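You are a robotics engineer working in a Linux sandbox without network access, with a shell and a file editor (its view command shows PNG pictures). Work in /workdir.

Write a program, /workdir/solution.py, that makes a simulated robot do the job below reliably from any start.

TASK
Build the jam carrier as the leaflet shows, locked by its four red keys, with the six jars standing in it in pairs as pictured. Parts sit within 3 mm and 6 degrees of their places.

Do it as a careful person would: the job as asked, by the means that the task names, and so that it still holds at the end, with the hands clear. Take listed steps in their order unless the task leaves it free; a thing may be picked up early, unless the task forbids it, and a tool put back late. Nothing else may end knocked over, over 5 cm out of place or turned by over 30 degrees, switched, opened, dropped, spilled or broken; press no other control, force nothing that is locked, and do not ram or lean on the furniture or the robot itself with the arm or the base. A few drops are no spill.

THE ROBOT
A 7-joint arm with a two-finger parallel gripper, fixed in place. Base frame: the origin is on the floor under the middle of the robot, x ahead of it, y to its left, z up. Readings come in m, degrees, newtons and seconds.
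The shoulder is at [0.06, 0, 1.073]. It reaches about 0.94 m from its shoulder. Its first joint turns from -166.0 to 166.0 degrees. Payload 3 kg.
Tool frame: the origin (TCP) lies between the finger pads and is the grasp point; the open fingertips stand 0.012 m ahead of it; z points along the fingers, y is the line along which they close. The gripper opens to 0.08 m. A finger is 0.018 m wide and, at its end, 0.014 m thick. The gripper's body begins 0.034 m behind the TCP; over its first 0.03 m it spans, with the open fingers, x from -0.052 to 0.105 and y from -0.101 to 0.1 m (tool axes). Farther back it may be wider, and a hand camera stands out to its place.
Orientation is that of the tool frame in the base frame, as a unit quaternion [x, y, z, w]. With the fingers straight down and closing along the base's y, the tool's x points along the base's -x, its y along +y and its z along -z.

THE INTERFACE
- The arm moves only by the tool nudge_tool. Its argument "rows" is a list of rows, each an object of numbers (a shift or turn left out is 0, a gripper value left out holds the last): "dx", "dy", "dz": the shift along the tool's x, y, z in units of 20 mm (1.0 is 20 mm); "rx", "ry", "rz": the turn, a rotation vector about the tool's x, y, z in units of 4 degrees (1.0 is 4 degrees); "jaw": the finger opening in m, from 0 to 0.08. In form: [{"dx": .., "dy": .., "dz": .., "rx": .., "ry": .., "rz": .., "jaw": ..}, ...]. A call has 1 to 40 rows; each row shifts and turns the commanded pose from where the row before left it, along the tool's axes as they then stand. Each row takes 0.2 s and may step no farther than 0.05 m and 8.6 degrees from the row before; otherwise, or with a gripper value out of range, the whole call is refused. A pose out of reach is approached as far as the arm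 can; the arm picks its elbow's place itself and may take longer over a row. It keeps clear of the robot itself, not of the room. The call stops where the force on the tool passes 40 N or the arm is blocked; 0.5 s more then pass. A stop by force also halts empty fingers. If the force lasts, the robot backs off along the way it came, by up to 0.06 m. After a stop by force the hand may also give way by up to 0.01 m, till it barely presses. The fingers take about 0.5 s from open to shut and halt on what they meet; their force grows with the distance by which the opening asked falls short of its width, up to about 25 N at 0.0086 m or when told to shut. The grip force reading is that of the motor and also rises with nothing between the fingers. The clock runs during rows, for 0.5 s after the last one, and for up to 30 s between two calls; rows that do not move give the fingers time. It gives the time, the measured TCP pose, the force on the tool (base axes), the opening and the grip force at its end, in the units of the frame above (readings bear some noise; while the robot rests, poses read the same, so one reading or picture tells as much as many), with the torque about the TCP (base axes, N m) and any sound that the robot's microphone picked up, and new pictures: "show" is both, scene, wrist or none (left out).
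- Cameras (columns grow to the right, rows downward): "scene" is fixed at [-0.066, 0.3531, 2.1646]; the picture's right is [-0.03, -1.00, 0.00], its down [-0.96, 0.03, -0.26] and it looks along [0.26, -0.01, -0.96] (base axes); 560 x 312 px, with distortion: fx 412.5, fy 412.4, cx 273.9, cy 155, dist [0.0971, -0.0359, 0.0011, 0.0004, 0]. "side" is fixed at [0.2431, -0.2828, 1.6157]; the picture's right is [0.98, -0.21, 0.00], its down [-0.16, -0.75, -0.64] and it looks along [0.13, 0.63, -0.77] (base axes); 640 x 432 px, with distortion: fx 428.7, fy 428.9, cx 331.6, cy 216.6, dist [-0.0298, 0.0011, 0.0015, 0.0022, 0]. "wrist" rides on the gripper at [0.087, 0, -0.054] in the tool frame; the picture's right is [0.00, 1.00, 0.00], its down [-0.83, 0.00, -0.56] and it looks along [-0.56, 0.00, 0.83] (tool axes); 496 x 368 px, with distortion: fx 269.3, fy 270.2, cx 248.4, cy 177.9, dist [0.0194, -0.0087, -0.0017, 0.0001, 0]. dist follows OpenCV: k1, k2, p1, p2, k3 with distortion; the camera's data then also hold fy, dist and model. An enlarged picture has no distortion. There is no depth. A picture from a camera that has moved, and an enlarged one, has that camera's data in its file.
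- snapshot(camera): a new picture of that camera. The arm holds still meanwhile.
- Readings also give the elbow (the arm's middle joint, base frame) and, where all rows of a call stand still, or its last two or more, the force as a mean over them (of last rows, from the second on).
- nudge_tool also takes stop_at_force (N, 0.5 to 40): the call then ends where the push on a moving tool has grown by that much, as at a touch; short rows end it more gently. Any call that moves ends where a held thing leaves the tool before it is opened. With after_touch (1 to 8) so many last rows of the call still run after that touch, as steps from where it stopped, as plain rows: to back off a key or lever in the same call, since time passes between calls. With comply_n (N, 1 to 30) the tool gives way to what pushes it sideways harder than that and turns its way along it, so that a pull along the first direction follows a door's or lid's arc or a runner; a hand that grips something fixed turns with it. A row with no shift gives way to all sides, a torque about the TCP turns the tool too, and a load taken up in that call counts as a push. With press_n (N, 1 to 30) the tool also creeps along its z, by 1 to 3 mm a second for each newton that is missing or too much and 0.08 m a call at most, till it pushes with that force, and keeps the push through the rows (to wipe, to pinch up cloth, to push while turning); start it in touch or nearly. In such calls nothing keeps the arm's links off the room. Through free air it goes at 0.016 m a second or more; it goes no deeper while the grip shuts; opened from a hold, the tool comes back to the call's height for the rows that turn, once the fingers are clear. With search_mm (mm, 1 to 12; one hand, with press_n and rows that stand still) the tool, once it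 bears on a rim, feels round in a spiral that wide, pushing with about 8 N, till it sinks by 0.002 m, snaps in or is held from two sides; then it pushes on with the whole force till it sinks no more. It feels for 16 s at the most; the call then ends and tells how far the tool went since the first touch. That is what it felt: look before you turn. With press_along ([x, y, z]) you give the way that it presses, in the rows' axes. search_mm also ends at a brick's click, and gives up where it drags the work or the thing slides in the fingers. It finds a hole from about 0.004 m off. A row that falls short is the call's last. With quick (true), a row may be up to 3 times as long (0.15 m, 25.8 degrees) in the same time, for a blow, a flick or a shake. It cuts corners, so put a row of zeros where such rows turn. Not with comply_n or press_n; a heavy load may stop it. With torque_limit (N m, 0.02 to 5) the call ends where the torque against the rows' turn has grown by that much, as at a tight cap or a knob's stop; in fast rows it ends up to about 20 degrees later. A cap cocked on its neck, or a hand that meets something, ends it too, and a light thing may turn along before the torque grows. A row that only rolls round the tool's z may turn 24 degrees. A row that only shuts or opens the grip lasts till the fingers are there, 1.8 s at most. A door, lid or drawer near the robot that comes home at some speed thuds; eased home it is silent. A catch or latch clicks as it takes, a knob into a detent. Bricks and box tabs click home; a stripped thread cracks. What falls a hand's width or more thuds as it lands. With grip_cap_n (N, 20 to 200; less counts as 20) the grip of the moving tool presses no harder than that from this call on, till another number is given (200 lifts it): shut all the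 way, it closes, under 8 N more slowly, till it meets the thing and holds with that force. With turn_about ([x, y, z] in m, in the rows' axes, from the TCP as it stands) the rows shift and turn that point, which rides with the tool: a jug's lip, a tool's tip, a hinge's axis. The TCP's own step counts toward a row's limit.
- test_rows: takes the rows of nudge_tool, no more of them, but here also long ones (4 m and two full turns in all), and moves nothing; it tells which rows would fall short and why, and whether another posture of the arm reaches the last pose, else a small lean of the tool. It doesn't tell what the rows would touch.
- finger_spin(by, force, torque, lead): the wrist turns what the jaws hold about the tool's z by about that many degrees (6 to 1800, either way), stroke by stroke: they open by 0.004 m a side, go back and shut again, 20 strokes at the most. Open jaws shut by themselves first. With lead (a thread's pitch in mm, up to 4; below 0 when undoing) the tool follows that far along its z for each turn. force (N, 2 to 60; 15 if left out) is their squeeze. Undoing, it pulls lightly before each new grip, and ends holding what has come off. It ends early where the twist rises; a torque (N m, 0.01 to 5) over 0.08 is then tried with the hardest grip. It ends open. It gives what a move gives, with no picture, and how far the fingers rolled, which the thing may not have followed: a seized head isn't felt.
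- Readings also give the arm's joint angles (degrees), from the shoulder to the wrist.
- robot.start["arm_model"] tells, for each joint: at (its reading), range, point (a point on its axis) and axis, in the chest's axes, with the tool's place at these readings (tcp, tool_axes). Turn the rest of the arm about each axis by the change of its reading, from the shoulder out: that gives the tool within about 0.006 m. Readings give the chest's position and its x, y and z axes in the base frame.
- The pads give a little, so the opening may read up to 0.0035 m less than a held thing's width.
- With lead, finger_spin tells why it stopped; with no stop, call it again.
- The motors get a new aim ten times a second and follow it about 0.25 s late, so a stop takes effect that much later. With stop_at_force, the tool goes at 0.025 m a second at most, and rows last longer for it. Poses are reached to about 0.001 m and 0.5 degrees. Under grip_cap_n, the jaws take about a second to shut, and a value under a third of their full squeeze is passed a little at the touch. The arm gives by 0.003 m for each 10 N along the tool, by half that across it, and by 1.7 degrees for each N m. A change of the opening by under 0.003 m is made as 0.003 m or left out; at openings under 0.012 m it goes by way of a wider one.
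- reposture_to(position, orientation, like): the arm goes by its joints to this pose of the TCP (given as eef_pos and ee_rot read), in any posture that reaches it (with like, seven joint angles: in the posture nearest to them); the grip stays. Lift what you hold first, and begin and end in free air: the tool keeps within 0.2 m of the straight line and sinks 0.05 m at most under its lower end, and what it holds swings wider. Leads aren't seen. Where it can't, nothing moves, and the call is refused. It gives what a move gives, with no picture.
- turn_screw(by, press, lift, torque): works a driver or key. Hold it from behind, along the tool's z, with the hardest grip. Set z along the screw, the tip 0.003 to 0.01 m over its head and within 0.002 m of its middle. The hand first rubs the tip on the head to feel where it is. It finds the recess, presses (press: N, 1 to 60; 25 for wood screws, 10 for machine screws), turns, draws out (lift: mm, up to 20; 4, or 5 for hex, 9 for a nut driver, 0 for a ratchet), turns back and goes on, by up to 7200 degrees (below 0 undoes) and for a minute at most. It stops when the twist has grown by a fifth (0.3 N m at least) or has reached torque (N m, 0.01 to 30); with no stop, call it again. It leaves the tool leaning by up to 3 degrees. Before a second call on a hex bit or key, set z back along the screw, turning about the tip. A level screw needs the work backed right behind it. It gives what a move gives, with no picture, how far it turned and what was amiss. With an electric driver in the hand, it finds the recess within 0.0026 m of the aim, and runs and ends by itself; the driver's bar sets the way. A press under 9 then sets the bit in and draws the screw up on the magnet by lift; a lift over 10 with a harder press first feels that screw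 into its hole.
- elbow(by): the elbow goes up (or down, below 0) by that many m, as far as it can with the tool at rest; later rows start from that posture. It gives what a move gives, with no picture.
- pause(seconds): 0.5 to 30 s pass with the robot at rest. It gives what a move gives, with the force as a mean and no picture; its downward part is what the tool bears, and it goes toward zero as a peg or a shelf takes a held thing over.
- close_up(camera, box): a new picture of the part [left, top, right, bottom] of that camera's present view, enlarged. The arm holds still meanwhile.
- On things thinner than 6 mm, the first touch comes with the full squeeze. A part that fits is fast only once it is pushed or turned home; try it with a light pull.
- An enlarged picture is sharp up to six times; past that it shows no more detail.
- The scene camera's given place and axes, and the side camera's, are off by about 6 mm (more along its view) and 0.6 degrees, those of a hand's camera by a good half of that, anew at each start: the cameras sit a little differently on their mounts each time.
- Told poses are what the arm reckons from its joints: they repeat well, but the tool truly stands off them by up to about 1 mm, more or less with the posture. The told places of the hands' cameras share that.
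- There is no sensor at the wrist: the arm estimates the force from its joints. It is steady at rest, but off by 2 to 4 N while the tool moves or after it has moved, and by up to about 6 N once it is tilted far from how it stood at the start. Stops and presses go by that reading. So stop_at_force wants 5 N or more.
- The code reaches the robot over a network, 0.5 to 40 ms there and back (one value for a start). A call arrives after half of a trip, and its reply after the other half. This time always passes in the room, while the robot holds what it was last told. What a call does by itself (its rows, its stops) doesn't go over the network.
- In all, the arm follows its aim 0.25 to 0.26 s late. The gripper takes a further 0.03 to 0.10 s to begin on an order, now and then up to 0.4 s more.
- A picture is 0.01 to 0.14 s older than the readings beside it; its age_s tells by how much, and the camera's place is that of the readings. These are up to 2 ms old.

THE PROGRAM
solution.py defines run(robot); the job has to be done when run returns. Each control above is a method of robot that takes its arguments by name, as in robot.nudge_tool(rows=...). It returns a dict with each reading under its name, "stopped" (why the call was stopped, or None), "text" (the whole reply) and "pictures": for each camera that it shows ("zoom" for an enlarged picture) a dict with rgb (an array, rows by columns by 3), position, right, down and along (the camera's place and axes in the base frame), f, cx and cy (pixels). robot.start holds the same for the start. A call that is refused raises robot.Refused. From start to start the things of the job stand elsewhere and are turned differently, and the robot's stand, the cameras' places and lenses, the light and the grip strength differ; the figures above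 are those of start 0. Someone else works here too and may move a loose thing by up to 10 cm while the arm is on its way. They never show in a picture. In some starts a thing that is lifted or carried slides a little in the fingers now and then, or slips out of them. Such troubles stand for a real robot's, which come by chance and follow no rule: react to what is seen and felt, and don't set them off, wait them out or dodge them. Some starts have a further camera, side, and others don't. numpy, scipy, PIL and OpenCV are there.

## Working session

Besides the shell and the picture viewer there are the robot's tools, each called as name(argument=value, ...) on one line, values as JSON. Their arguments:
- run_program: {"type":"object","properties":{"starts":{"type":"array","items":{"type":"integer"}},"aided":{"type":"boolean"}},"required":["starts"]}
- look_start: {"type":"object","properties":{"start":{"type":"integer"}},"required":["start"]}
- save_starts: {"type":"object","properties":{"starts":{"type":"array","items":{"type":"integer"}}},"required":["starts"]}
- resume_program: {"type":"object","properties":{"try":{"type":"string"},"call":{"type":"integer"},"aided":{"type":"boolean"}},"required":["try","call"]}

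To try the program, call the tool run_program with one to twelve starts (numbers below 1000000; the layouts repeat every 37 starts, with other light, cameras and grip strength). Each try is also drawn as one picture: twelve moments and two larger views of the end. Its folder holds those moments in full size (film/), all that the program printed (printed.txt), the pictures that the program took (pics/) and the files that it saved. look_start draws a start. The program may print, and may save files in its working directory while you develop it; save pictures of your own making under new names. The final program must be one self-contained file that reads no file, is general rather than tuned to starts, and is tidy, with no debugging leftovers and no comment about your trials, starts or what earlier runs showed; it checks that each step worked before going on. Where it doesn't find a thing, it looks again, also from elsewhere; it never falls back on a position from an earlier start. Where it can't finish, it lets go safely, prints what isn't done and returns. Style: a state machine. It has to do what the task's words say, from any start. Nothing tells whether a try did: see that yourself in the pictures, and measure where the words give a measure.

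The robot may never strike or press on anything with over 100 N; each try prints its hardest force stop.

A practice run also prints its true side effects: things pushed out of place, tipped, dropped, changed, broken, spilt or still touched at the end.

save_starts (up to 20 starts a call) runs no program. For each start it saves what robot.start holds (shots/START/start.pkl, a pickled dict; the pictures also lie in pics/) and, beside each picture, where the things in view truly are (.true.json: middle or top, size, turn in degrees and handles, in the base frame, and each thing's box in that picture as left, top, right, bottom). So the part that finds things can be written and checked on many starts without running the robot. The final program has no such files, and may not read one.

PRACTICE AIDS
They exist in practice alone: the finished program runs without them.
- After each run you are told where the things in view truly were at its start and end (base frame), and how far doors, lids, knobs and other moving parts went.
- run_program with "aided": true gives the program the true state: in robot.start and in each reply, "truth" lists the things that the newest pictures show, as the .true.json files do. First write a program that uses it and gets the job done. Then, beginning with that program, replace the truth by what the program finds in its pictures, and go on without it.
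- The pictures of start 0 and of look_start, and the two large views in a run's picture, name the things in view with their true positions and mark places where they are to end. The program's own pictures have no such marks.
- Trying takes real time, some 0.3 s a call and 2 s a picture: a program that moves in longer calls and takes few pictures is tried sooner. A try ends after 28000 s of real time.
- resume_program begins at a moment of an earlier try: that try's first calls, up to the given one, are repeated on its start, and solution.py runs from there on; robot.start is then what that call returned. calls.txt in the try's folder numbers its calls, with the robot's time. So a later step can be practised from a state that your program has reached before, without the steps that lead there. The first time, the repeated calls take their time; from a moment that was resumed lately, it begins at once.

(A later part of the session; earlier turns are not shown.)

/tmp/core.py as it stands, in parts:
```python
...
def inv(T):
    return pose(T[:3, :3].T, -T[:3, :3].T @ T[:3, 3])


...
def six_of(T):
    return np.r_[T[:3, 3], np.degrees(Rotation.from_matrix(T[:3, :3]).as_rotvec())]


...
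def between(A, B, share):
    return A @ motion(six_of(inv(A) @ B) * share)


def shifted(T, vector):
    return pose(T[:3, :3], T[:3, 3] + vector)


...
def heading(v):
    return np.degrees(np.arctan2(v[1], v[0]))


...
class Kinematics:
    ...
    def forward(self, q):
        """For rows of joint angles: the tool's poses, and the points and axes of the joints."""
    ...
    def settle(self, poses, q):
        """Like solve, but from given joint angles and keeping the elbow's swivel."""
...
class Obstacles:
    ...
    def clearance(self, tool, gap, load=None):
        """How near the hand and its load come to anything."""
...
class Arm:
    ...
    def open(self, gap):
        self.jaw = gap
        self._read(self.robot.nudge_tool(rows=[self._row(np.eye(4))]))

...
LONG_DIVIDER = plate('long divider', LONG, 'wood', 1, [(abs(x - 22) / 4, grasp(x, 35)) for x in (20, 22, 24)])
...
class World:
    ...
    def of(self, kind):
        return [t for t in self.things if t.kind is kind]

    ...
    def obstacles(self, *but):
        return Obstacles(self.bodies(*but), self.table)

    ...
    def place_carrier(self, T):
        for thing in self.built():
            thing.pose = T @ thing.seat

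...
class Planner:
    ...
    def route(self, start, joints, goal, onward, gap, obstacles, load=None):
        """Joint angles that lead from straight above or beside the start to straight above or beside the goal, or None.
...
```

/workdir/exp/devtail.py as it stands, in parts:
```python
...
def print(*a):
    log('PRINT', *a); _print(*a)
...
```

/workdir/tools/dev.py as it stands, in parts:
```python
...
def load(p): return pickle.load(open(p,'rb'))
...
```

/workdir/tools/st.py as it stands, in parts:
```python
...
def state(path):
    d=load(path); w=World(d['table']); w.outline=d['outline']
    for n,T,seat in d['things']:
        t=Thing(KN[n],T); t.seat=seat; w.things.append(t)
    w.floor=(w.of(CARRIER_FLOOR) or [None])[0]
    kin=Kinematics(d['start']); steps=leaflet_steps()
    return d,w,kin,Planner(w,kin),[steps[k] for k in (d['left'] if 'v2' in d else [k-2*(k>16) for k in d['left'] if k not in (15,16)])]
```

View /workdir/pics/m.png

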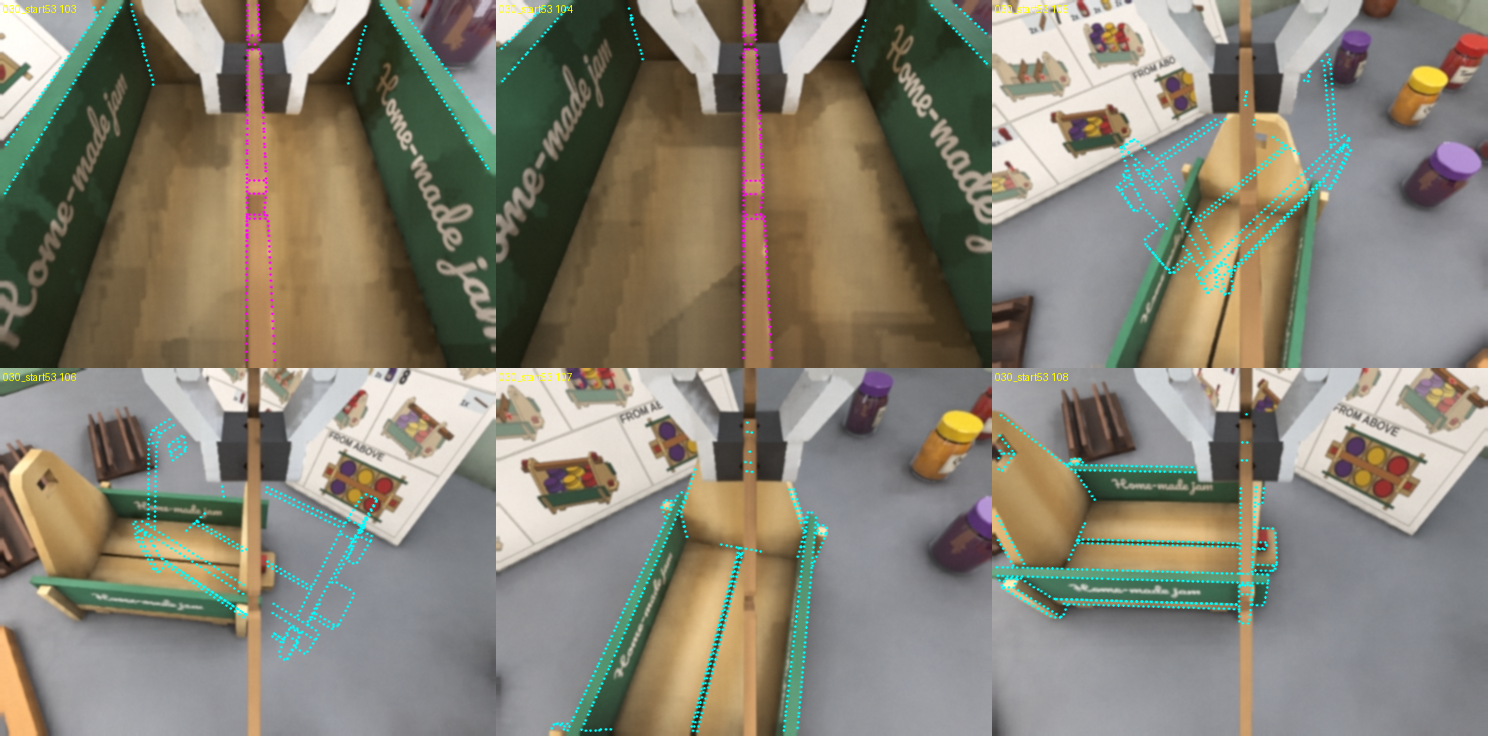

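```bash
cd /workdir; sed -n 270,282p runs/030_start53/log.txt | cut -c1-230; cat exp/devtail.py | head -80
```

```text
fit see_held LONG [104] six [-0.4 -0. 0.2 0. -0.4 -0.1] sup 0.92 n 165
fit see_carrier group [104] six [-0.2 0.1 0.2 0. -0. 0.1] sup 0.76 n 54
expect 4.3 of 4.0 [0. -0.1 2.9 0.1 0.9 0.1]
TROUBLE the long divider does not go in call 319 pic 104
== recover long divider call 319 t 443.4 cpu 118 mb 312 q [59. 49. -12. 88. 12. 44. 76.]
move back_off True err [-0.2 0.3 0.1] ang 0.36 F [-0.3 0.1 -1.3] gap 4.0 part-seat [-0.2 0.5 28. 0.5 0.8 0.1]
fit see_carrier group [105, 106] six [-0.3 -3.5 1.6 0. 0. -0.5] sup 0.08 n 750
TROUBLE the carrier is not where it was call 326 pic 106
== recover long divider call 326 t 453.4 cpu 118 mb 312 q [40. 18. 5. 107. -2. 55. -44.]
move back_off True err [-0.5 -0.9 0.9] ang 0.00 F [1.1 -0.8 -0.5] gap 4.0 part-seat [-73.1 105. 220. 0.7 -0.1 124.4]
== search long divider call 328 t 456.0 cpu 118 mb 312 q [40. 17. 6. 104. -2. 59. -44.]
fit see_carrier group [107, 108, 109] six [78.8 44. -0.6 -0.2 -0. 32.5] sup 0.48 n 1018
fit see_carrier group [110, 111] six [-3.2 -10. 0.3 0. 0. 5.6] sup 0.68 n 678


# ================================================================ development only
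import resource, pickle, base64, sys, time, traceback, zlib
from PIL import Image as _Image
np.set_printoptions(precision=1, suppress=True, linewidth=220)
_LOG = []
_D = dict(calls=0, pics=0, last=None, clock=0)
def log(*a):
    with open('log.txt', 'a') as f: f.write(' '.join(' '.join(str(x) for x in a).split(' ') if a[0] == 'PRINT' else ' '.join(str(x) for x in a).split()).replace('[ ', '[').replace(' ]', ']') + '\n')
_print = print
def print(*a):
    log('PRINT', *a); _print(*a)
class _Robot:
    def __init__(s, r): s.r = r; s.start = r.start; s.Refused = r.Refused
    def __getattr__(s, n):
        f = getattr(s.r, n)
        def g(**k):
            _D['calls'] += 1
            try: r = f(**k)
            except s.Refused as e: log('   REFUSED', n, str(e)[:300], k.get('like')); raise
            r = r; _D['last'] = r; _D['clock'] = r.get('clock') or _D['clock']
            if r.get('stopped'): log('   STOP', n, r['stopped'], '|', r['text'][:300].replace('\n', ' '))
            snd = [l for l in r['text'].split('\n') if 'sound' in l.lower() or 'hear' in l.lower()]
            if snd: log('   SOUND', snd)
            return r
        return g
_NAMES = {id(v): k for k, v in list(globals().items()) if isinstance(v, Shape)}
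_pic = Arm.picture
def _picture(self, *a, **k):
    p = _pic(self, *a, **k); _D['pics'] += 1; p.n = _D['pics']; p.drawn = []
    pickle.dump(dict(rgb=p.rgb.clip(0, 255).round().astype(np.uint8), f=p.f, c=p.c, tool=p.tool, camera=p.camera, gap=self.gap, grey=self.grey, truth=_D['last'].get('truth')), open('p%03d.pkl' % p.n, 'wb'))
    return p
Arm.picture = _picture
_fit = Fit.__init__
def _fit_init(self, shape, guess, pictures, slack, *a, **k):
    _fit(self, shape, guess, pictures, slack, *a, **k)
    who = sys._getframe(1).f_code.co_name
    if who not in ('fit', 'calibrate'):
        log('   fit', who, _NAMES.get(id(shape), 'group'), [getattr(p, 'n', 0) for p in pictures], 'six', self.six, 'sup %.2f n %d' % (self.support, self.seen))
        with open('fits.pkl', 'ab') as f:
            pickle.dump(dict(who=who, shape=_NAMES.get(id(shape)) or [(_NAMES[id(s)], T) for s, T in shape.bodies], guess=guess, pose=self.pose, slack=slack, frame=self.frame, colour=self.colour,
                             pics=[getattr(p, 'n', 0) for p in pictures], others=[(_NAMES[id(s)], T) for s, T in self.others]), f)
Fit.__init__ = _fit_init
_mv = Arm.move
def _move(self, *poses, **k):
    ok = _mv(self, *poses, **k)
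    if poses and (not ok or not k.get('free', True) or k.get('feel')):
        d = (self.tool[:3, 3] - poses[-1][:3, 3]); job = _D['job']
        R = job.world.floor.pose[:3, :3] if job.world.floor else np.eye(3)
        extra = ''
        if job.held is not None and job.move.step: extra = 'part-seat %s' % six_of(shift(*-job.move.seat[:3,3]) @ job.in_carrier() @ inv(pose(job.move.seat[:3,:3])))
        log('   move', sys._getframe(1).f_code.co_name, ok, 'err', d @ R, 'ang %.2f' % apart(self.tool, poses[-1])[1], 'F', self.force @ R, 'gap %.1f' % self.gap, extra)
    return ok
Arm.move = _move
_open = Arm.open
def _open2(self, gap):
    _open(self, gap)
    if gap == 0: log('   closed %.1f' % self.gap, 'F', self.force)
Arm.open = _open2
_sb = Job.see_bar
def _sb2(self, pictures):
    ok = _sb(self, pictures); b = self.world.bar
    log('   RESULT bar', ok, None if b.seat is None else apply(b.seat, BAR.middle)); return ok
Job.see_bar = _sb2
_seated = Job.seated
def _seated2(self, thing, seat, fit, *a):
    ok = _seated(self, thing, seat, fit, *a)
    M = shift(*apply(seat, thing.shape.middle))
    log('   RESULT', thing.kind.name, ok, six_of(inv(M) @ inv(self.world.floor.pose) @ fit.pose @ inv(seat) @ M), 'sup %.2f n %d' % (fit.support, fit.seen))
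    return ok
Job.seated = _seated2
_tinit = Trouble.__init__
def _tinit2(self, m, lost=None): _tinit(self, m, lost); log('   TROUBLE', m[:150], 'call', _D['calls'], 'pic', _D['pics'])
Trouble.__init__ = _tinit2
_expect = Job.expect
def _expect2(self, T, within, points=None):
    P = self.move.thing.shape.corners if points is None else points
    log('   expect %.1f of %.1f' % (np.linalg.norm(apply(self.in_carrier(), P) - apply(T, P), axis=1).max(), within), six_of(shift(*-T[:3,3]) @ self.in_carrier() @ inv(pose(T[:3,:3])))); return _expect(self, T, within, points)
_rec = recognise
```

```bash
cd /workdir; grep -n "HOVER" src/*.py | head -5; grep -n "def " src/e_plan.py src/d_world.py src/c_arm.py; sed -n '/def route/,/^    def [a-q]/p' src/e_plan.py; sed -n '/class Obstacles/,/^class World/p' src/d_world.py
```

```text
src/e_plan.py:5:HOVER = 100.0
src/e_plan.py:23:    def __init__(self, kind, method, seats, away=0.0, proud=0.0, turns=None, room=LATE_ROOM, hover=HOVER, askew=(UPRIGHT,),
src/e_plan.py:77:    def costs(self, tools, gaps, obstacles, rises=(0, 15, 40, 70, HOVER), least=0.8, back=0):
src/e_plan.py:357:                    strain = self.costs(tools, hold.width + hold.room, obstacles, rises=(0, 40, HOVER), least=4).max()
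src/e_plan.py:374:            costs = self.costs(tools, 20, Obstacles([], self.world.table - 10), (0, HOVER))
src/e_plan.py:23:    def __init__(self, kind, method, seats, away=0.0, proud=0.0, turns=None, room=LATE_ROOM, hover=HOVER, askew=(UPRIGHT,),
src/e_plan.py:36:def leaflet_steps():
src/e_plan.py:38:    def pair(kind, method, seat, **options):
src/e_plan.py:54:    def __init__(self, thing, hold, entry, method, step=None, seat=None, slot=None):
src/e_plan.py:59:def intrusion(points, T, room):
src/e_plan.py:65:def leant(slot, share=1.0):
src/e_plan.py:72:    def __init__(self, world, kinematics):
src/e_plan.py:77:    def costs(self, tools, gaps, obstacles, rises=(0, 15, 40, 70, HOVER), least=0.8, back=0):
src/e_plan.py:92:    def narrow(self, holds, poses, obstacles, choice, room=np.inf, backs=(0, 30)):
src/e_plan.py:104:    def picks(self, holds, kind, T, obstacles):
src/e_plan.py:107:    def next_move(self, step, may_drag):
src/e_plan.py:139:    def movable(self):
src/e_plan.py:142:    def shove(self, step):
src/e_plan.py:152:    def build(self, step, loose):
src/e_plan.py:170:    def grid(self, pitch):
src/e_plan.py:177:    def spots(self, thing, rest, avoid):
src/e_plan.py:197:    def slots(self, thing, rest):
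src/e_plan.py:215:    def aside(self, thing, onward=None, avoid=(), ignoring=()):
src/e_plan.py:220:    def park(self, thing, holds, onward=None, avoid=(), ignoring=()):
src/e_plan.py:225:        def suiting(rests, choice):
src/e_plan.py:229:        def leeway(hold):
src/e_plan.py:249:    def make_room(self, thing, onward=None):
src/e_plan.py:261:    def rake(self, thing, onward=None):
src/e_plan.py:281:        def passes(hold, way):
src/e_plan.py:294:    def outlets(self, thing, others):
src/e_plan.py:296:        def room(way):
src/e_plan.py:299:        def rubbing(way):
src/e_plan.py:313:    def best_site(self):
src/e_plan.py:323:        def price(depths):
src/e_plan.py:326:        def depths_in(T):
src/e_plan.py:361:    def drag_path(self, site):
src/e_plan.py:367:    def lean_strain(self, site):
src/e_plan.py:381:    def strain(self, site, obstacles):
src/e_plan.py:393:    def view(self, target, distance, azimuths, elevations, thing=None):
src/e_plan.py:405:    def near_enough(self, point):
src/e_plan.py:410:    def route(self, start, joints, goal, onward, gap, obstacles, load=None):
src/e_plan.py:415:        def room(T):
src/e_plan.py:418:        def leads(end, gate):
src/e_plan.py:422:        def options():
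src/e_plan.py:442:    def gates(self, end, other, joints, relief):
src/e_plan.py:453:    def bent(self, first, last, relief, load, swerve):
src/e_plan.py:486:    def lifted(self, T, joints, height):
src/e_plan.py:494:    def sweep(self, postures):
src/e_plan.py:496:        def at(shares):
src/d_world.py:9:def grasp(x, z, lean=0.0, back=0.0):
src/d_world.py:14:def tip_depth(lean):
src/d_world.py:19:def resting(shape, turn):
src/d_world.py:38:    def __init__(self, name, shape, colour, count=1, grasps=(), regrips=(), rests=(), period=180, sight=None, span=(0, 0),
src/d_world.py:69:def plate(name, shape, colour, count, grasps):
src/d_world.py:110:    def __init__(self, kind, T):
src/d_world.py:114:    def middle(self):
src/d_world.py:118:    def corners(self):
src/d_world.py:122:    def stance(self):
src/d_world.py:128:    def sight(self):
src/d_world.py:133:    def level_frame(self):
src/d_world.py:142:    def __init__(self, table):
src/d_world.py:146:    def of(self, kind):
src/d_world.py:149:    def built(self):
src/d_world.py:152:    def bodies(self, *but):
src/d_world.py:155:    def known(self, *but):
src/d_world.py:158:    def obstacles(self, *but):
src/d_world.py:161:    def add(self, kind, T):
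src/d_world.py:170:    def bar(self):
src/d_world.py:173:    def note(self, thing, T):
src/d_world.py:181:    def ends_passed(self):
src/d_world.py:186:    def place_carrier(self, T):
src/d_world.py:190:    def inside(self, points, beyond=0.0):
src/d_world.py:196:def calibrate(pictures, floor):
src/d_world.py:202:    def placed(picture, x):
src/d_world.py:206:    def misses(x):
src/d_world.py:227:def table_grey(pictures):
src/d_world.py:236:def recognise(kind, pictures, known, middle, radius, fallen=False, hints=()):
src/d_world.py:238:    def search(shape, colour, where=middle, reach=radius, least=0.45):
src/c_arm.py:12:    def __init__(self, message, lost=None):
src/c_arm.py:18:    def __init__(self, start):
src/c_arm.py:27:    def forward(self, q):
src/c_arm.py:38:    def forearm(self, q):
src/c_arm.py:44:    def solve(self, poses):
src/c_arm.py:60:    def leading_to(self, poses, q):
src/c_arm.py:68:    def _guess(self, poses, swivel, flipped=False):
src/c_arm.py:78:    def settle(self, poses, q):
src/c_arm.py:98:def hand_blocks(gap):
src/c_arm.py:100:    def block(x0, x1, y0, y1, z0, z1):
src/c_arm.py:114:def blocks_of(gap, load):
src/c_arm.py:123:def box_distance(points, half):
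src/c_arm.py:132:    def __init__(self, bodies, table):
src/c_arm.py:137:    def clearance(self, tool, gap, load=None):
src/c_arm.py:151:    def arm_clearance(self, balls):
src/c_arm.py:158:    def _within(points, low, high):
src/c_arm.py:168:    def __init__(self, obstacles, gap, load):
src/c_arm.py:175:    def _cells(self, points):
src/c_arm.py:178:    def lowest(self, tool, offsets=np.zeros(3)):
src/c_arm.py:187:    def __init__(self, robot):
src/c_arm.py:194:    def _read(self, reply):
src/c_arm.py:200:    def _row(self, step):
src/c_arm.py:204:    def move(self, *poses, speed=200.0, feel=None, free=True, **options):
src/c_arm.py:231:    def wipe(self, way, force):
src/c_arm.py:236:    def follow(self, sweep, goal):
src/c_arm.py:252:    def _close_in(self, T):
src/c_arm.py:255:    def _repose(self, T, joints):
src/c_arm.py:265:    def open(self, gap):
src/c_arm.py:269:    def picture(self, points=None, most=5.0):
    def route(self, start, joints, goal, onward, gap, obstacles, load=None):
        """Joint angles that lead from straight above or beside the start to straight above or beside the goal, or None.

        The way is clear of everything and as low as may be, and ends in a posture that suits the pose `onward`.
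        """
        def room(T):
            return obstacles.clearance(T, gap, load)

        def leads(end, gate):
            least = min(room(end) - 1, 15)
            return all(room(between(end, gate, share)) > least for share in np.linspace(1, 0, int(apart(end, gate)[0] / 10) + 2))

        def options():
            if load:
                relief = Relief(obstacles, gap, load)
                gates = [next((gate for gate in self.gates(end, other, q, relief) if leads(end, gate[0])), None)
                         for end, other, q in zip(ends, ends[::-1], postures)]
                for swerve in (200, 0) if all(gates) else ():
                    yield self.bent(gates[0][1], gates[1][1], relief, load, swerve)
            for rise in (None, 0, 40, 80, 120, 170, 230, 300):
                gates = [self.lifted(end, q, end[2, 3] if rise is None else max(start[2, 3], goal[2, 3]) + rise)
                         for end, q in zip(ends, postures)]
                if leads(start, gates[0][0]) and leads(goal, gates[1][0]):
                    yield self.sweep([q for _, q in gates])

        ends, postures = (start, goal), (joints, self.kinematics.leading_to([goal], self.kinematics.solve([onward])[0])[0][0])
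        for sweep in options() if obstacles.clearance(goal, gap) > 0 else ():
            across, arms = self.kinematics.forward(sweep)[0], self.kinematics.forearm(sweep)
            if all(room(T) > 18 and obstacles.arm_clearance(arm) > 5 for T, arm in zip(across[1:], arms[1:])):
                return sweep
        return None

    def gates(self, end, other, joints, relief):
```

```bash
cd /workdir; sed -n '/^class Arm/,$p' src/c_arm.py; cat tools/st.py; cat runs/030_start53/printed.txt | tail -20 | cut -c1-300
```

```text
class Arm:
    """Moves the tool through poses and takes pictures."""

    def __init__(self, robot):
        self.robot = robot
        self.kinematics = Kinematics(robot.start)
        self.mount, self.grey = CAMERA, (0.0, 0.0)
        self._read(robot.start)
        self.aim, self.drift, self.jaw = self.tool, 0.5, self.gap

    def _read(self, reply):
        self.tool = pose(Rotation.from_quat(reply['ee_rot']).as_matrix(), np.array(reply['eef_pos']) * 1000)
        self.joints, self.gap = np.array(reply['joint angles']), reply['finger_gap'] * 1000
        self.force, self.stopped = np.array(reply['wrist_force']), reply['stopped']
        return reply

    def _row(self, step):
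        row = dict(zip(('dx', 'dy', 'dz', 'rx', 'ry', 'rz'), (six_of(step) / (20, 20, 20, 4, 4, 4)).tolist()))
        return dict(row, jaw=float(np.clip(self.jaw, 0, 80)) / 1000)

    def move(self, *poses, speed=200.0, feel=None, free=True, **options):
        """Goes straight from pose to pose; tells whether it got to the end.

        With `feel` it stops at a push of so many newtons. `free` says that nothing should bear on the tool.
        """
        path = [self.aim]
        for goal in poses:
            start = path[-1]
            distance, angle = apart(start, goal)
            count = int(max(distance / speed, angle / min(38.0, 0.5 * speed + 3)) * 5) + 1
            path += [between(start, goal, (k + 1) / count) for k in range(count)]
        if feel:
            options.update(stop_at_force=float(feel))
        for first in range(0, len(path) - 1, 40):
            part = path[first:first + 41]
            self._read(self.robot.nudge_tool(rows=[self._row(inv(a) @ b) for a, b in zip(part, part[1:])], **options))
            self.aim = part[-1]
            distance, angle = apart(self.aim, self.tool)
            if self.stopped or distance > 12 or angle > 5:
                self.aim, self.drift = self.tool, 0.5
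                return False
        if free and poses:
            trust = 1.0 if apart(self.aim, self.tool)[0] > 2.5 else self.drift ** 2 / (self.drift ** 2 + 0.3 ** 2)
            self.aim = between(self.aim, self.tool, trust)
            self.drift = 0.3 if trust == 1.0 else max(self.drift * np.sqrt(1 - trust), 0.13)
        return True

    def wipe(self, way, force):
        """Goes level by some way while pressing down."""
        self.move(shifted(self.aim, way), speed=25, free=False, press_n=float(force), press_along=(-self.aim[2, :3]).tolist())
        self.aim, self.drift = self.tool, 0.5

    def follow(self, sweep, goal):
        """Goes to a goal by way of some joint angles, which are kept to where the posture matters."""
        across, done = self.kinematics.forward(sweep)[0], 0
        if not self._close_in(across[0]):
            return False
        if abs(sweep[-1, 2] - sweep[0, 2]) > 25 or np.abs(sweep[:, 4]).max() > 75:
            for stop in range(1, len(sweep)):
                onward = sweep[done:stop + 2]
                straight = self.kinematics.forward(np.linspace(onward[0], onward[-1], len(onward)))[0]
                if stop + 1 == len(sweep) or np.abs(straight - across[done:stop + 2])[:, :3, 3].max() > 7 \
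                        or (np.abs(onward[-1] - onward[0]) > (35, 35, 40, 50, 80, 70, 130)).any():
                    done = stop if self._repose(across[stop], sweep[stop]) else done
                    if self.stopped:
                        return False
        return self.move(*across[:done:-2][::-1]) and self._close_in(goal)

    def _close_in(self, T):
        return apart(self.aim, T)[0] < 1 or self.move(T, speed=110)

    def _repose(self, T, joints):
        """Goes to a pose by the joints; tells whether the robot has taken that order."""
        try:
            self._read(self.robot.reposture_to(position=(T[:3, 3] / 1000).tolist(), like=joints.tolist(),
                                               orientation=Rotation.from_matrix(T[:3, :3]).as_quat().tolist()))
        except self.robot.Refused:
            return False
        self.aim, self.drift = self.tool, 0.5
        return True

    def open(self, gap):
        self.jaw = gap
        self._read(self.robot.nudge_tool(rows=[self._row(np.eye(4))]))

    def picture(self, points=None, most=5.0):
        """A picture from the hand camera, enlarged as far as it still shows these points."""
        whole = self.robot.start['pictures']['wrist']
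        size = np.array(whole['rgb'].shape[1::-1])
        data = None
        if points is not None:
            seen = apply(inv(self.tool @ self.mount), points)
            pixels = np.clip(seen[:, :2] / seen[:, 2:].clip(1) * whole['f'] + (whole['cx'], whole['cy']), 0, size)
            share = max(np.max((np.ptp(pixels, axis=0) + 16) / size), 1 / most)
            if share < 0.8:
                corner = np.clip((pixels.min(0) + pixels.max(0) - share * size) / 2, 0, size - share * size)
                window = np.r_[corner, corner + share * size].tolist()
                data = self.robot.close_up(camera='wrist', box=window)['pictures']['zoom']
        if data is None:
            data = self.robot.snapshot(camera='wrist')['pictures']['wrist']
        return Picture(data, self.tool, self.mount, fingers(self.tool, self.gap), self.grey)
"""offline: job from a saved state"""
import sys; sys.path.insert(0,'/workdir/tools')
from show import *
KN={v.name:v for v in list(vars(core).values())+JARS if isinstance(v,Kind)}
def state(path):
    d=load(path); w=World(d['table']); w.outline=d['outline']
    for n,T,seat in d['things']:
        t=Thing(KN[n],T); t.seat=seat; w.things.append(t)
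    w.floor=(w.of(CARRIER_FLOOR) or [None])[0]
    kin=Kinematics(d['start']); steps=leaflet_steps()
    return d,w,kin,Planner(w,kin),[steps[k] for k in (d['left'] if 'v2' in d else [k-2*(k>16) for k in d['left'] if k not in (15,16)])]
steps left 0 troubles 3
```

```bash
cd /workdir; grep -l "carrier is not where" runs/0[12]*/log.txt runs/030*/log.txt; sed -n 440,502p src/e_plan.py; sed -n 95,184p src/c_arm.py
```

```text
runs/021_start19/log.txt
runs/022_start11/log.txt
runs/022_start7/log.txt
runs/023_start7/log.txt
runs/029_start38/log.txt
runs/029_start45/log.txt
runs/030_start53/log.txt
        return None

    def gates(self, end, other, joints, relief):
        """Poses in free air near one end of a way, each with its joint angles, the lowest and nearest first."""
        offsets = np.array([0 * Z] + [far * level(a) for far in (25, 50, 90, 140) for a in range(0, 360, 30)])
        offsets[:, 2] = (relief.lowest(end, offsets) - end[2, 3]).clip(0)
        costs = offsets[:, 2] + 0.3 * np.linalg.norm(offsets, axis=1) + 0.2 * np.linalg.norm(offsets + (end - other)[:3, 3], axis=1)
        tools = [shifted(end, offset) for offset in offsets[costs.argsort()]
                 if not offset[:2].any() or self.world.inside(end[:3, 3] + offset) > 0]
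        q, spare = self.kinematics.settle([end] + tools, [joints] * (len(tools) + 1))
        return [(T, posture) for T, posture, left in zip(tools, q[1:], spare[1:])
                if left > min(spare[0], 6) - 2 and abs(posture[4] - joints[4]) < 40]

    def bent(self, first, last, relief, load, swerve):
        """A sweep bent so that the load goes low and round what is tall, for it to come to no harm if it slips."""
        kinematics, (shape, within) = self.kinematics, load
        sweep = np.linspace(first, last, max(len(self.sweep([first, last])), 12))
        tools = kinematics.forward(sweep)[0]
        offsets = np.array(list(itertools.product(*[range(-swerve, swerve + 1, 25)] * 2, [0])), float)
        home, moves = len(offsets) // 2, offsets - offsets[:, None]
        allowed = np.abs(moves).max(2) < 51
        costs, choices = np.where(np.arange(len(offsets)) == home, 0, np.inf), []
        for before, T in zip(tools, tools[1:]):
            corners, places = apply(T @ within, shape.corners), T[:3, 3] + offsets
            fall = relief.lowest(T, offsets) - T[2, 3] + corners[:, 2].min() - self.world.table
            risk = 1 + fall / 25 + np.clip(60 - self.world.inside(corners.mean(0) + offsets), 0, None) / 40
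            reach = np.linalg.norm((places - 200 * T[:3, 2] - kinematics.shoulder)[:, :2], axis=1)
            safe = (self.world.inside(places) > 0) & (reach > 350) & (reach < 740)
            risk[~safe & offsets.any(1)] = np.inf
            length = np.linalg.norm(moves + (T - before)[:3, 3], axis=2) + np.linalg.norm(moves, axis=2) / 4 + 3
            totals = np.where(allowed, costs[:, None] + length * risk, np.inf)
            costs = totals.min(0)
            choices.append(totals.argmin(0))
        path = [home]
        for choice in choices[::-1]:
            path.append(choice[path[-1]])
        bends = gaussian_filter1d(offsets[path[::-1]], 0.8, axis=0)
        bends[[0, -1]] = 0
        tools[:, :3, 3] += bends
        least = np.array([tools[0, 2, 3], *map(relief.lowest, tools[1:-1]), tools[-1, 2, 3]])
        way = np.cumsum([0] + [np.hypot(*(b - a)[:2, 3]) + 2 * apart(a, b)[1] for a, b in zip(tools, tools[1:])])
        tools[1:-1, 2, 3] = (least - 1.2 * np.abs(way - way[:, None])).max(1)[1:-1]
        q, spare = kinematics.settle(tools, sweep)
        smooth = spare.min() > min(spare[0], spare[-1], 4) - 2 and np.abs(np.diff(q, axis=0)).max() < 25
        return self.sweep(q) if smooth else sweep

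    def lifted(self, T, joints, height):
        """The pose raised to a height and drawn in as far as the arm's reach asks, with its joint angles."""
        inward = unit((self.kinematics.shoulder - T[:3, 3]) * (1, 1, 0))
        tools = [shifted(T, (height - T[2, 3]) * Z + drawn * inward) for drawn in range(0, 300, 20)]
        q, spare = self.kinematics.settle(tools, [joints] * len(tools))
        best = np.argmax(spare > min(spare.max(), 0) - 4)
        return tools[best], q[best]

    def sweep(self, postures):
        """Even steps of the joints through some postures, each step a small one for the tool."""
        def at(shares):
            return np.stack([np.interp(shares, np.linspace(0, 1, len(postures)), angles) for angles in np.transpose(postures)], 1)

        shares = np.linspace(0, 1, 120)
        dense = self.kinematics.forward(at(shares))[0]
        way = np.cumsum([0] + [np.max(np.divide(apart(a, b), (19, 3.7))) + 1e-6 for a, b in zip(dense, dense[1:])])
        return at(np.interp(np.linspace(0, way[-1], int(way[-1]) + 2), way, shares))


@functools.lru_cache
def hand_blocks(gap):
    """The empty hand as boxes: their frames in the tool's frame, and their half sizes."""
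    def block(x0, x1, y0, y1, z0, z1):
        return shift((x0 + x1) / 2, (y0 + y1) / 2, (z0 + z1) / 2), np.array([x1 - x0, y1 - y0, z1 - z0]) / 2

    blocks = [block(-21, 21, -102, 102, -50, -34), block(-30, 30, -102, 102, -102, -50),
              block(-52, -28, -19, 19, -87, -45), block(-45, 45, -45, 45, -240, -102), block(-35, 35, -95, 0, -175, -110),
              block(-12, 12, 0, 102, -118, -102), (CAMERA @ shift(0, 0, -6), np.array([14.0, 14.0, 16.0])),
              (shift(56, 0, -79) @ spin(Y, -22), np.array([38.0, 8.0, 8.0]))]
    for turn in (spin(Z, 0), spin(Z, 180)):
        for x, y0, y1, z0, z1 in ((9, 0, 14, -7, 12), (10.5, 6, 21, -16, -7), (10.5, 11, 27, -34, -16)):
            frame, half = block(-x, x, gap / 2 + y0, gap / 2 + y1, z0, z1)
            blocks.append((turn @ frame, half))
    return np.array([frame for frame, _ in blocks]), np.array([half for _, half in blocks])


def blocks_of(gap, load):
    """The hand as boxes, with one more for a load that is given as its shape and its pose in the hand."""
    frames, halves = hand_blocks(round(gap))
    if load is None:
        return frames, halves
    shape, within = load
    return np.vstack([frames, [within @ shift(*shape.middle)]]), np.vstack([halves, (shape.high - shape.low) / 2])


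def box_distance(points, half):
    d = np.abs(points) - half
    return np.linalg.norm(d.clip(0), axis=-1) + d.max(-1).clip(None, 0)


class Obstacles:
    """The table and the things on it, to be kept clear of."""
    FAR = 30.0

    def __init__(self, bodies, table):
        self.table = table
        points = np.vstack([np.empty((0, 3))] + [apply(T, shape.cloud) for shape, T in bodies])
        self.points = points[points[:, 2] > table + 4].astype(np.float32)

    def clearance(self, tool, gap, load=None):
        """How near the hand and its load come to anything."""
        frames, halves = blocks_of(gap, load)
        frames = tool @ frames
        extents = (np.abs(frames[:, :3, :3]) @ halves[..., None])[..., 0]
        lows, highs = frames[:, :3, 3] - extents, frames[:, :3, 3] + extents
        least = min(self.FAR, lows[:, 2].min() - self.table)
        points = self._within(self.points, lows.min(0) - least, highs.max(0) + least) if least > 0 else []
        for frame, half, low, high in zip(frames, halves, lows, highs) if len(points) else ():
            near = self._within(points, low - max(least, 0), high + max(least, 0))
            if len(near):
                least = min(least, box_distance(apply(inv(frame), near), half).min())
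        return least

    def arm_clearance(self, balls):
        """How near the wrist and the forearm come to anything."""
        near = self._within(self.points, balls.min(0) - 100, balls.max(0) + 100)
        least = np.linalg.norm(near[::3, None] - balls, axis=2).min() if len(near) else np.inf
        return min(least, balls[:, 2].min() - self.table) - 70

    @staticmethod
    def _within(points, low, high):
        for k in (2, 0, 1):
            points = points[(points[:, k] > low[k]) & (points[:, k] < high[k])]
        return points


class Relief:
    """A map of how high the things stand, widened by a safe margin, to tell how low the loaded hand can pass."""
    CELL, HALF, MARGIN = 10.0, 160, 25.0

    def __init__(self, obstacles, gap, load):
        heights = np.full((2 * self.HALF,) * 2, obstacles.table, np.float32)
        np.maximum.at(heights, self._cells(obstacles.points), obstacles.points[:, 2])
        self.heights = cv2.dilate(heights, np.uint8(np.hypot(*np.mgrid[-3:4, -3:4]) < 3.7)) + self.MARGIN
        self.points = np.vstack([apply(frame, list(itertools.product(*[np.linspace(-h, h, int(h / 14) + 2) for h in half])))
                                 for frame, half in zip(*blocks_of(gap, load))])

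    def _cells(self, points):
        return tuple(np.clip(points[..., k] / self.CELL + self.HALF, 0, 2 * self.HALF - 1).astype(int) for k in (0, 1))

    def lowest(self, tool, offsets=np.zeros(3)):
        """The least height for the tool in this pose, or for each of some level offsets from it."""
        points = apply(tool, self.points).astype(np.float32)
        return tool[2, 3] + (self.heights[self._cells(points + np.float32(offsets)[..., None, :])] - points[:, 2]).max(-1)


class Arm:
```

```bash
cd /workdir; cat > /tmp/r53.py <<'E'
import sys; sys.path.insert(0,'/workdir/tools')
from st import *
import pickle
d,w,kin,pl,steps=state('runs/030_start53/state_0297.pkl')
p4=pickle.load(open('runs/030_start53/p104.pkl','rb')); p5=pickle.load(open('runs/030_start53/p105.pkl','rb'))
fits=[]
with open('runs/030_start53/fits.pkl','rb') as f:
    while True:
        try: fits.append(pickle.load(f))
        except EOFError: break
fl=[x for x in fits if x['pics']==[104]]
held=inv(p4['tool'])@fl[0]['pose']; w.place_carrier(fl[1]['pose'])
th=w.of(LONG_DIVIDER)[0] if 'LONG_DIVIDER' in globals() else [t for t in w.things if t.kind.name=='long divider'][0]
ob=w.obstacles(th); load=(th.shape,held)
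t0=p4['tool']; 
print('tool in carrier', six_of(inv(w.floor.pose)@t0), 'clear', ob.clearance(t0,4), ob.clearance(t0,4,load))
a=shifted(t0,25*Z); b=shifted(a,75*Z-t0[:3,2]*(8,8,0))
for s in np.linspace(0,1,8):
    T=between(a,b,s); print('rise', (inv(w.floor.pose)@T@held)[:3,3].round(1), round(ob.clearance(T,4),1), round(ob.clearance(T,4,load),1))
q=kin.settle([b],[np.array([59,45,-12,88,12,44,76.])])[0][0]
sw=pl.route(b,q,p5['tool'],p5['tool'],4,ob,load)
for T,qq in zip(kin.forward(sw)[0],sw): print((inv(w.floor.pose)@T@held)[:3,3].round(1), round(heading((inv(w.floor.pose)@T@held)[:3,0])), round(ob.clearance(T,4,load),1), qq.round())
print((inv(w.floor.pose)@p5['tool']@held).round(2))
E
OMP_NUM_THREADS=1 python /tmp/r53.py; for r in 029_start38 029_start45; do grep -B6 -A4 "carrier is not where" runs/$r/log.txt | cut -c1-170 | head -14; echo; done
```

```text
tool in carrier [ -23.89   -0.28   55.71 -179.94   -0.3     1.56] clear 2.15848708530353 0.20998711056142838
rise [ 0.  -0.1 45.9] 2.1 0.4
rise [ 0.1 -0.1 56.6] 2.1 0.3
rise [ 0.1 -0.1 67.4] 4.7 0.3
rise [ 0.1 -0.1 78.1] 10.9 0.3
rise [ 0.1 -0.1 88.8] 17.1 0.3
rise [ 0.2 -0.1 99.5] 23.2 0.4
rise [  0.2  -0.1 110.2] 30.0 0.2
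rise [  0.2  -0.1 120.9] 30.0 0.2
[ -9.1 139.6 120.9] -180 30.0 [ 58.  18. -12. 123.   4.  39.  77.]
[ -2.8 135.5 104.9] -177 30.0 [ 58.  20. -11. 123.   5.  37.  74.]
[  4.6 130.9  96.1] -174 30.0 [ 58.  22. -10. 122.   5.  37.  72.]
[ 12.8 126.1  94.5] -170 30.0 [ 58.  23.  -9. 120.   5.  37.  69.]
[ 20.4 121.7 102.7] -167 30.0 [ 58.  22.  -9. 119.   5.  39.  67.]
[ 27.7 117.8 114.7] -164 30.0 [ 58.  22.  -8. 118.   4.  40.  65.]
[ 35.8 113.6 115.8] -160 30.0 [ 58.  22.  -7. 117.   4.  41.  63.]
[ 43.9 109.7 115.8] -157 26.8 [ 57.  23.  -6. 116.   4.  41.  60.]
[ 51.9 105.9 117.5] -153 26.9 [ 57.  23.  -5. 115.   3.  42.  58.]
[ 59.8 102.5 130.5] -150 30.0 [ 57.  23.  -4. 114.   3.  44.  55.]
[ 66.2  99.8 146.8] -147 30.0 [ 57.  21.  -3. 113.   2.  46.  53.]
[ 72.6  97.3 163.1] -144 30.0 [ 57.  20.  -2. 111.   2.  48.  52.]
[ 79.   94.9 179.3] -141 30.0 [ 57.  20.  -2. 110.   2.  50.  50.]
[ 85.4  92.7 195.7] -139 30.0 [ 57.  19.  -1. 109.   1.  53.  48.]
[ 91.8  90.7 212. ] -136 30.0 [ 57.  18.   0. 107.   1.  55.  45.]
[[ -0.72   0.7   -0.02  91.75]
 [ -0.7   -0.72  -0.    90.65]
 [ -0.01   0.01   1.   211.98]
 [  0.     0.     0.     1.  ]]
== bring tomato jar call 679 t 1014.9 cpu 242 mb 316 q [34. 61. -8. 73. -69. 56. -54.]
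== stand_jar tomato jar call 691 t 1029.6 cpu 243 mb 316 q [97. 41. -57. 103. 7. 63. 109.]
fit see_held JAR [208] six [0.7 0. 0.6 0.1 -0.8 -0.] sup 0.37 n 193
fit see_held JAR [208] six [-3. 0.1 -5. -0.1 -1.1 0.1] sup 0.37 n 194
fit see_held JAR [208] six [-2.6 0. 2.8 -0.1 39.6 0.1] sup 0.61 n 237
fit see_carrier group [208] six [1. -3. 0.7 -0. -0. -0.9] sup 0.21 n 101
TROUBLE the carrier is not where it was call 692 pic 208
== recover tomato jar call 692 t 1029.6 cpu 243 mb 316 q [97. 41. -57. 103. 7. 63. 109.]
move back_off True err [0.4 -0.6 -0.6] ang 0.49 F [0.7 -0.7 -2.9] gap 44.5 part-seat [-37.8 22.4 142.2 19.7 34.1 0.1]
== search tomato jar call 694 t 1032.4 cpu 243 mb 316 q [98. 39. -58. 101. 5. 68. 109.]
FOUND carrier [209, 210, 211] None
FOUND carrier [209, 210, 211, 212, 213, 214, 215, 216] (array([54.7, 906.6, 911.6]), 'up', array([0.2, -0.6, 0.8]))
fit see_carrier group [] six [0. 0. 0. 0. 0. 0.] sup 0.00 n 0
TROUBLE the carrier is not where it was call 721 pic 216

== carry damson jar call 601 t 909.3 cpu 223 mb 313 q [7. 31. 23. 115. -31. 36. -98.]
fit see_held LID [187] six [0.5 0. -0.8 -0. -0.5 -0.] sup 0.87 n 121
== bring damson jar call 602 t 909.3 cpu 223 mb 313 q [7. 31. 23. 115. -31. 36. -98.]
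== stand_jar damson jar call 604 t 914.1 cpu 223 mb 313 q [-4. 18. 57. 129. -23. 34. -178.]
fit see_held LID [188] six [-0. -0.1 0.1 -0. 0.1 -0.] sup 0.92 n 102
fit see_carrier group [188] six [-1. -2.4 0.5 0. -0.1 1.1] sup 0.19 n 341
TROUBLE the carrier is not where it was call 605 pic 188
== recover damson jar call 605 t 914.1 cpu 223 mb 313 q [-4. 18. 57. 129. -23. 34. -178.]
move back_off True err [0.4 0.1 0.] ang 0.11 F [0.5 1. -2.] gap 44.6 part-seat [0.3 -0.5 124.9 -0.1 0.3 0.1]
== search damson jar call 607 t 916.6 cpu 223 mb 313 q [-9. 14. 62. 129. -16. 37. -182.]
FOUND carrier [189, 190, 191] None
--
== carry damson jar call 648 t 994.1 cpu 245 mb 318 q [29. 32. -1. 106. 3. 50. 6.]
fit see_held LID [202] six [-0.5 0. 0.4 0.1 -0.7 0.] sup 0.85 n 121
```

```bash
cd /workdir; sed -n 1,70p src/e_plan.py; cat tools/plantest.py; grep -c "long divider does not go in" runs/02*/log.txt runs/030*/log.txt | grep -v ":0"
```

```text
# ---------------------------------------------------------------- planning

HOVER = 100.0
TABLE_MARGIN = 90.0
MOVABLE = {RED_KEY: 2.0, HANDLE_BAR: 4.0, **{jar: 2.0 for jar in JARS}}
# The room that building needs, in the carrier's frame: half length, half width and the height that may stand there.
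ROOM = ((160, 90, 0), (255, 25, 0), (195, 115, 48), (130, 175, 85))
LATE_ROOM = ((140, 90, 0), (130, 175, 85))
FLOOR_ROOM = ((131, 28, 0), (94, 72, 0))
CARRIER_ROOM = ((125, 84, 0),)
BAR_SHOVES = dict(push_bar=Hold(0, grasp(71, 17), 20), centre_bar=Hold(0, grasp(0, 17), 20))
KEY_TOOL, DIVIDER_TOOL = grasp(-116.5, 46, -41), spin(Z, 90) @ grasp(35, 71, 48)


class Step:
    """A part to be built in. Each goal is a seat in the carrier and the pose at which the part is lowered.

    It is brought to `hover` above that pose, held off it in one of the ways `askew`; `within` is how near its seat it must be seen.
    """

    def __init__(self, kind, method, seats, away=0.0, proud=0.0, turns=None, room=LATE_ROOM, hover=HOVER, askew=(UPRIGHT,),
                 within=3.0):
        self.kind, self.method, self.room, self.within = kind, method, room, within
        self.hovers = [shift(0, 0, hover) @ T for T in askew]
        self.goals = [(end @ seat @ turn, end @ shift(-away, 0, proud) @ seat @ turn)
                      for end, seat in seats for turn in turns or kind.turns]


THREAD_BAR, PUSH_BAR, CENTRE_BAR = [
    Step(HANDLE_BAR, method, [(end, shift(x, 0, 128)) for end in BOTH_WAYS], away, turns=[UPRIGHT], hover=30)
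    for method, x, away in (('thread_bar', -95, 148), ('push_bar', 0, 0), ('centre_bar', 0, 0))]


def leaflet_steps():
    """The steps in the leaflet's order, but for those of the bar, which come before the last two keys."""
    def pair(kind, method, seat, **options):
        return [Step(kind, method, [(end, seat)], **options) for end in BOTH_WAYS]

    return (pair(CARRIER_END, 'slide_on', shift(-95) @ spin(Z, 90), away=47, room=ROOM, hover=45)
            + pair(RED_KEY, 'drop_key', shift(-108.5, 0, 4), proud=4, turns=[UPRIGHT], room=ROOM, hover=60,
                   askew=[shift(-8)], within=6)
            + pair(CARRIER_SIDE, 'hang_side', shift(0, 64, 24))
            + [Step(LONG_DIVIDER, 'set_divider', [(UPRIGHT, shift(0, 0, 18))], askew=[spin(Z, 24), spin(Z, -24)])]
            + pair(SHORT_DIVIDER, 'cross_divider', shift(30.4, 0, 24) @ spin(Z, 90), proud=8)
            + [Step(JARS[k], 'stand_jar', [(UPRIGHT, shift(61 * (k - 1), y, 24))], within=5) for k in (1, 0, 2) for y in (-32, 32)]
            + pair(RED_KEY, 'pin_bar', shift(-108.5, 0, 124), proud=3, turns=[UPRIGHT], hover=52, askew=[shift(-5)], within=6))


class Move:
    """A thing, the hold on it and where it is lowered: in the carrier for a step, else on the table or into a slot."""

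    def __init__(self, thing, hold, entry, method, step=None, seat=None, slot=None):
        self.thing, self.hold, self.width = thing, hold, hold.width
        self.entry, self.method, self.step, self.seat, self.slot = entry, method, step, seat, slot


def intrusion(points, T, room):
    """How deep each point reaches into the room of a carrier standing at T."""
    x, y, z = np.moveaxis(np.abs(apply(inv(T), points)), -1, 0)
    return np.max([np.where(z >= height, np.minimum(length - x, width - y), -99) for length, width, height in room], 0)


def leant(slot, share=1.0):
    """The turn that takes a plate from standing straight in a slot to leaning in it."""
    axis = slot.rack.pose @ shift(0, slot.y, (8 + slot.rack.shape.high[2]) / 2)
    return axis @ spin(X, share * slot.lean) @ inv(axis)


import sys; sys.path.insert(0,'/workdir/tools')
from st import *
ims=[]; verbose=len(sys.argv)>2
def world_of(s):
    if s in STARTS: return world7(s),Kinematics(load(f'/workdir/shots/{s}/start.pkl'))
    d,w,k,P,st=state(sorted(glob.glob(f'runs/*_start{s}/state_00*.pkl'))[-1].rsplit('/',1)[0]+'/'+sorted(os.path.basename(f) for f in glob.glob(sorted(glob.glob(f'runs/*_start{s}/state_00*.pkl'))[-1].rsplit('/',1)[0]+'/state_0*'))[0]); return w,k
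for s in eval(sys.argv[1]):
    world,K=world_of(s); P=Planner(world,K); steps=leaflet_steps(); steps[-2:-2]=[THREAD_BAR,PUSH_BAR,CENTRE_BAR]; drag=True; line=f'{s}: '; t0=time.time()
    tool=shift(*world.floor.pose[:3,3]*(0.8,0.8,0)+1100*Z)@spin(Z,heading(world.floor.pose[:3,3]))@DOWN; extra=[]; paths=[]
    for n in range(40):
        if not steps: break
        t=time.time(); m=P.next_move(steps[0],drag)
        if m is not None and m.method in BAR_SHOVES: m.thing.seat=m.seat; m.thing.pose=world.floor.pose@m.seat; steps.pop(0); continue
        if m is None: line+=f' FAIL({steps[0].kind.name})'; break
        th=m.thing; h=m.hold.pose; pick=th.pose@th.kind.turns[m.hold.pick.number]@h; entry=m.entry if m.step is None else world.floor.pose@m.entry; place=entry@h
        H=[entry@a@h for a in m.step.hovers] if m.step else [shifted(place,45*Z)]; hover=H[K.solve(H)[1].argmax()]
        r1=P.route(tool,K.solve([tool])[0][0],shifted(pick,HOVER*Z),pick,m.width+m.hold.room,world.obstacles())
        t1=time.time(); a=shifted(pick,LIFT*Z)
        r2=[1] if m.method in('drag','push_bar') else P.route(a,K.solve([a])[0][0],hover,place,m.width,world.obstacles(th),(th.shape,inv(h)))
        lean=np.degrees(np.arccos(np.clip(-h[2,2],-1,1)))
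        if m.step is None: line+=f' [{m.method} {th.kind.name} {lean:.0f}]'
        elif lean>1 and m.method not in('drop_key','cross_divider') or verbose: line+=f' {th.kind.name}@{lean:.0f}'
        else: line+=' '+th.kind.name[0]
        if r1 is None: line+='!R1'
        if r2 is None: line+='!R2(%.1f)'%world.obstacles(th).clearance(hover,m.width)
        elif len(r2)>1:
            C=np.array([apply(T@inv(h),th.shape.corners) for T in K.forward(r2)[0]]); z=C[:,:,2].min(1)-world.table; paths.append((C.mean(1),z))
            line+='%.0f/%.0f'%(z.mean(),z.max())+'F'*int(abs(r2[-1,4]-r2[0,4])>90)+('(%.1fs)'%(time.time()-t1) if verbose else '')
        if m.method=='drag': world.place_carrier(m.entry); drag=False
        elif m.step is None: th.pose=m.entry; extra.append((th.shape,th.pose))
        else: th.seat=m.seat; th.pose=world.floor.pose@m.seat; steps.pop(0); drag=False
        tool=shifted(th.pose@h,HOVER*Z)
    print(line,'t %.0f'%(time.time()-t0),flush=True)
    w=world_of(s)[0]; ims.append(plot(w,extra+[(FLOOR,world.floor.pose)],paths))
mont(ims,'/workdir/pics/m.png',4,labels=[str(s) for s in eval(sys.argv[1])])
runs/021_start4/log.txt:4
runs/022_start7/log.txt:2
runs/023_start8/log.txt:1
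runs/025_start6/log.txt:1
runs/030_start53/log.txt:2
```

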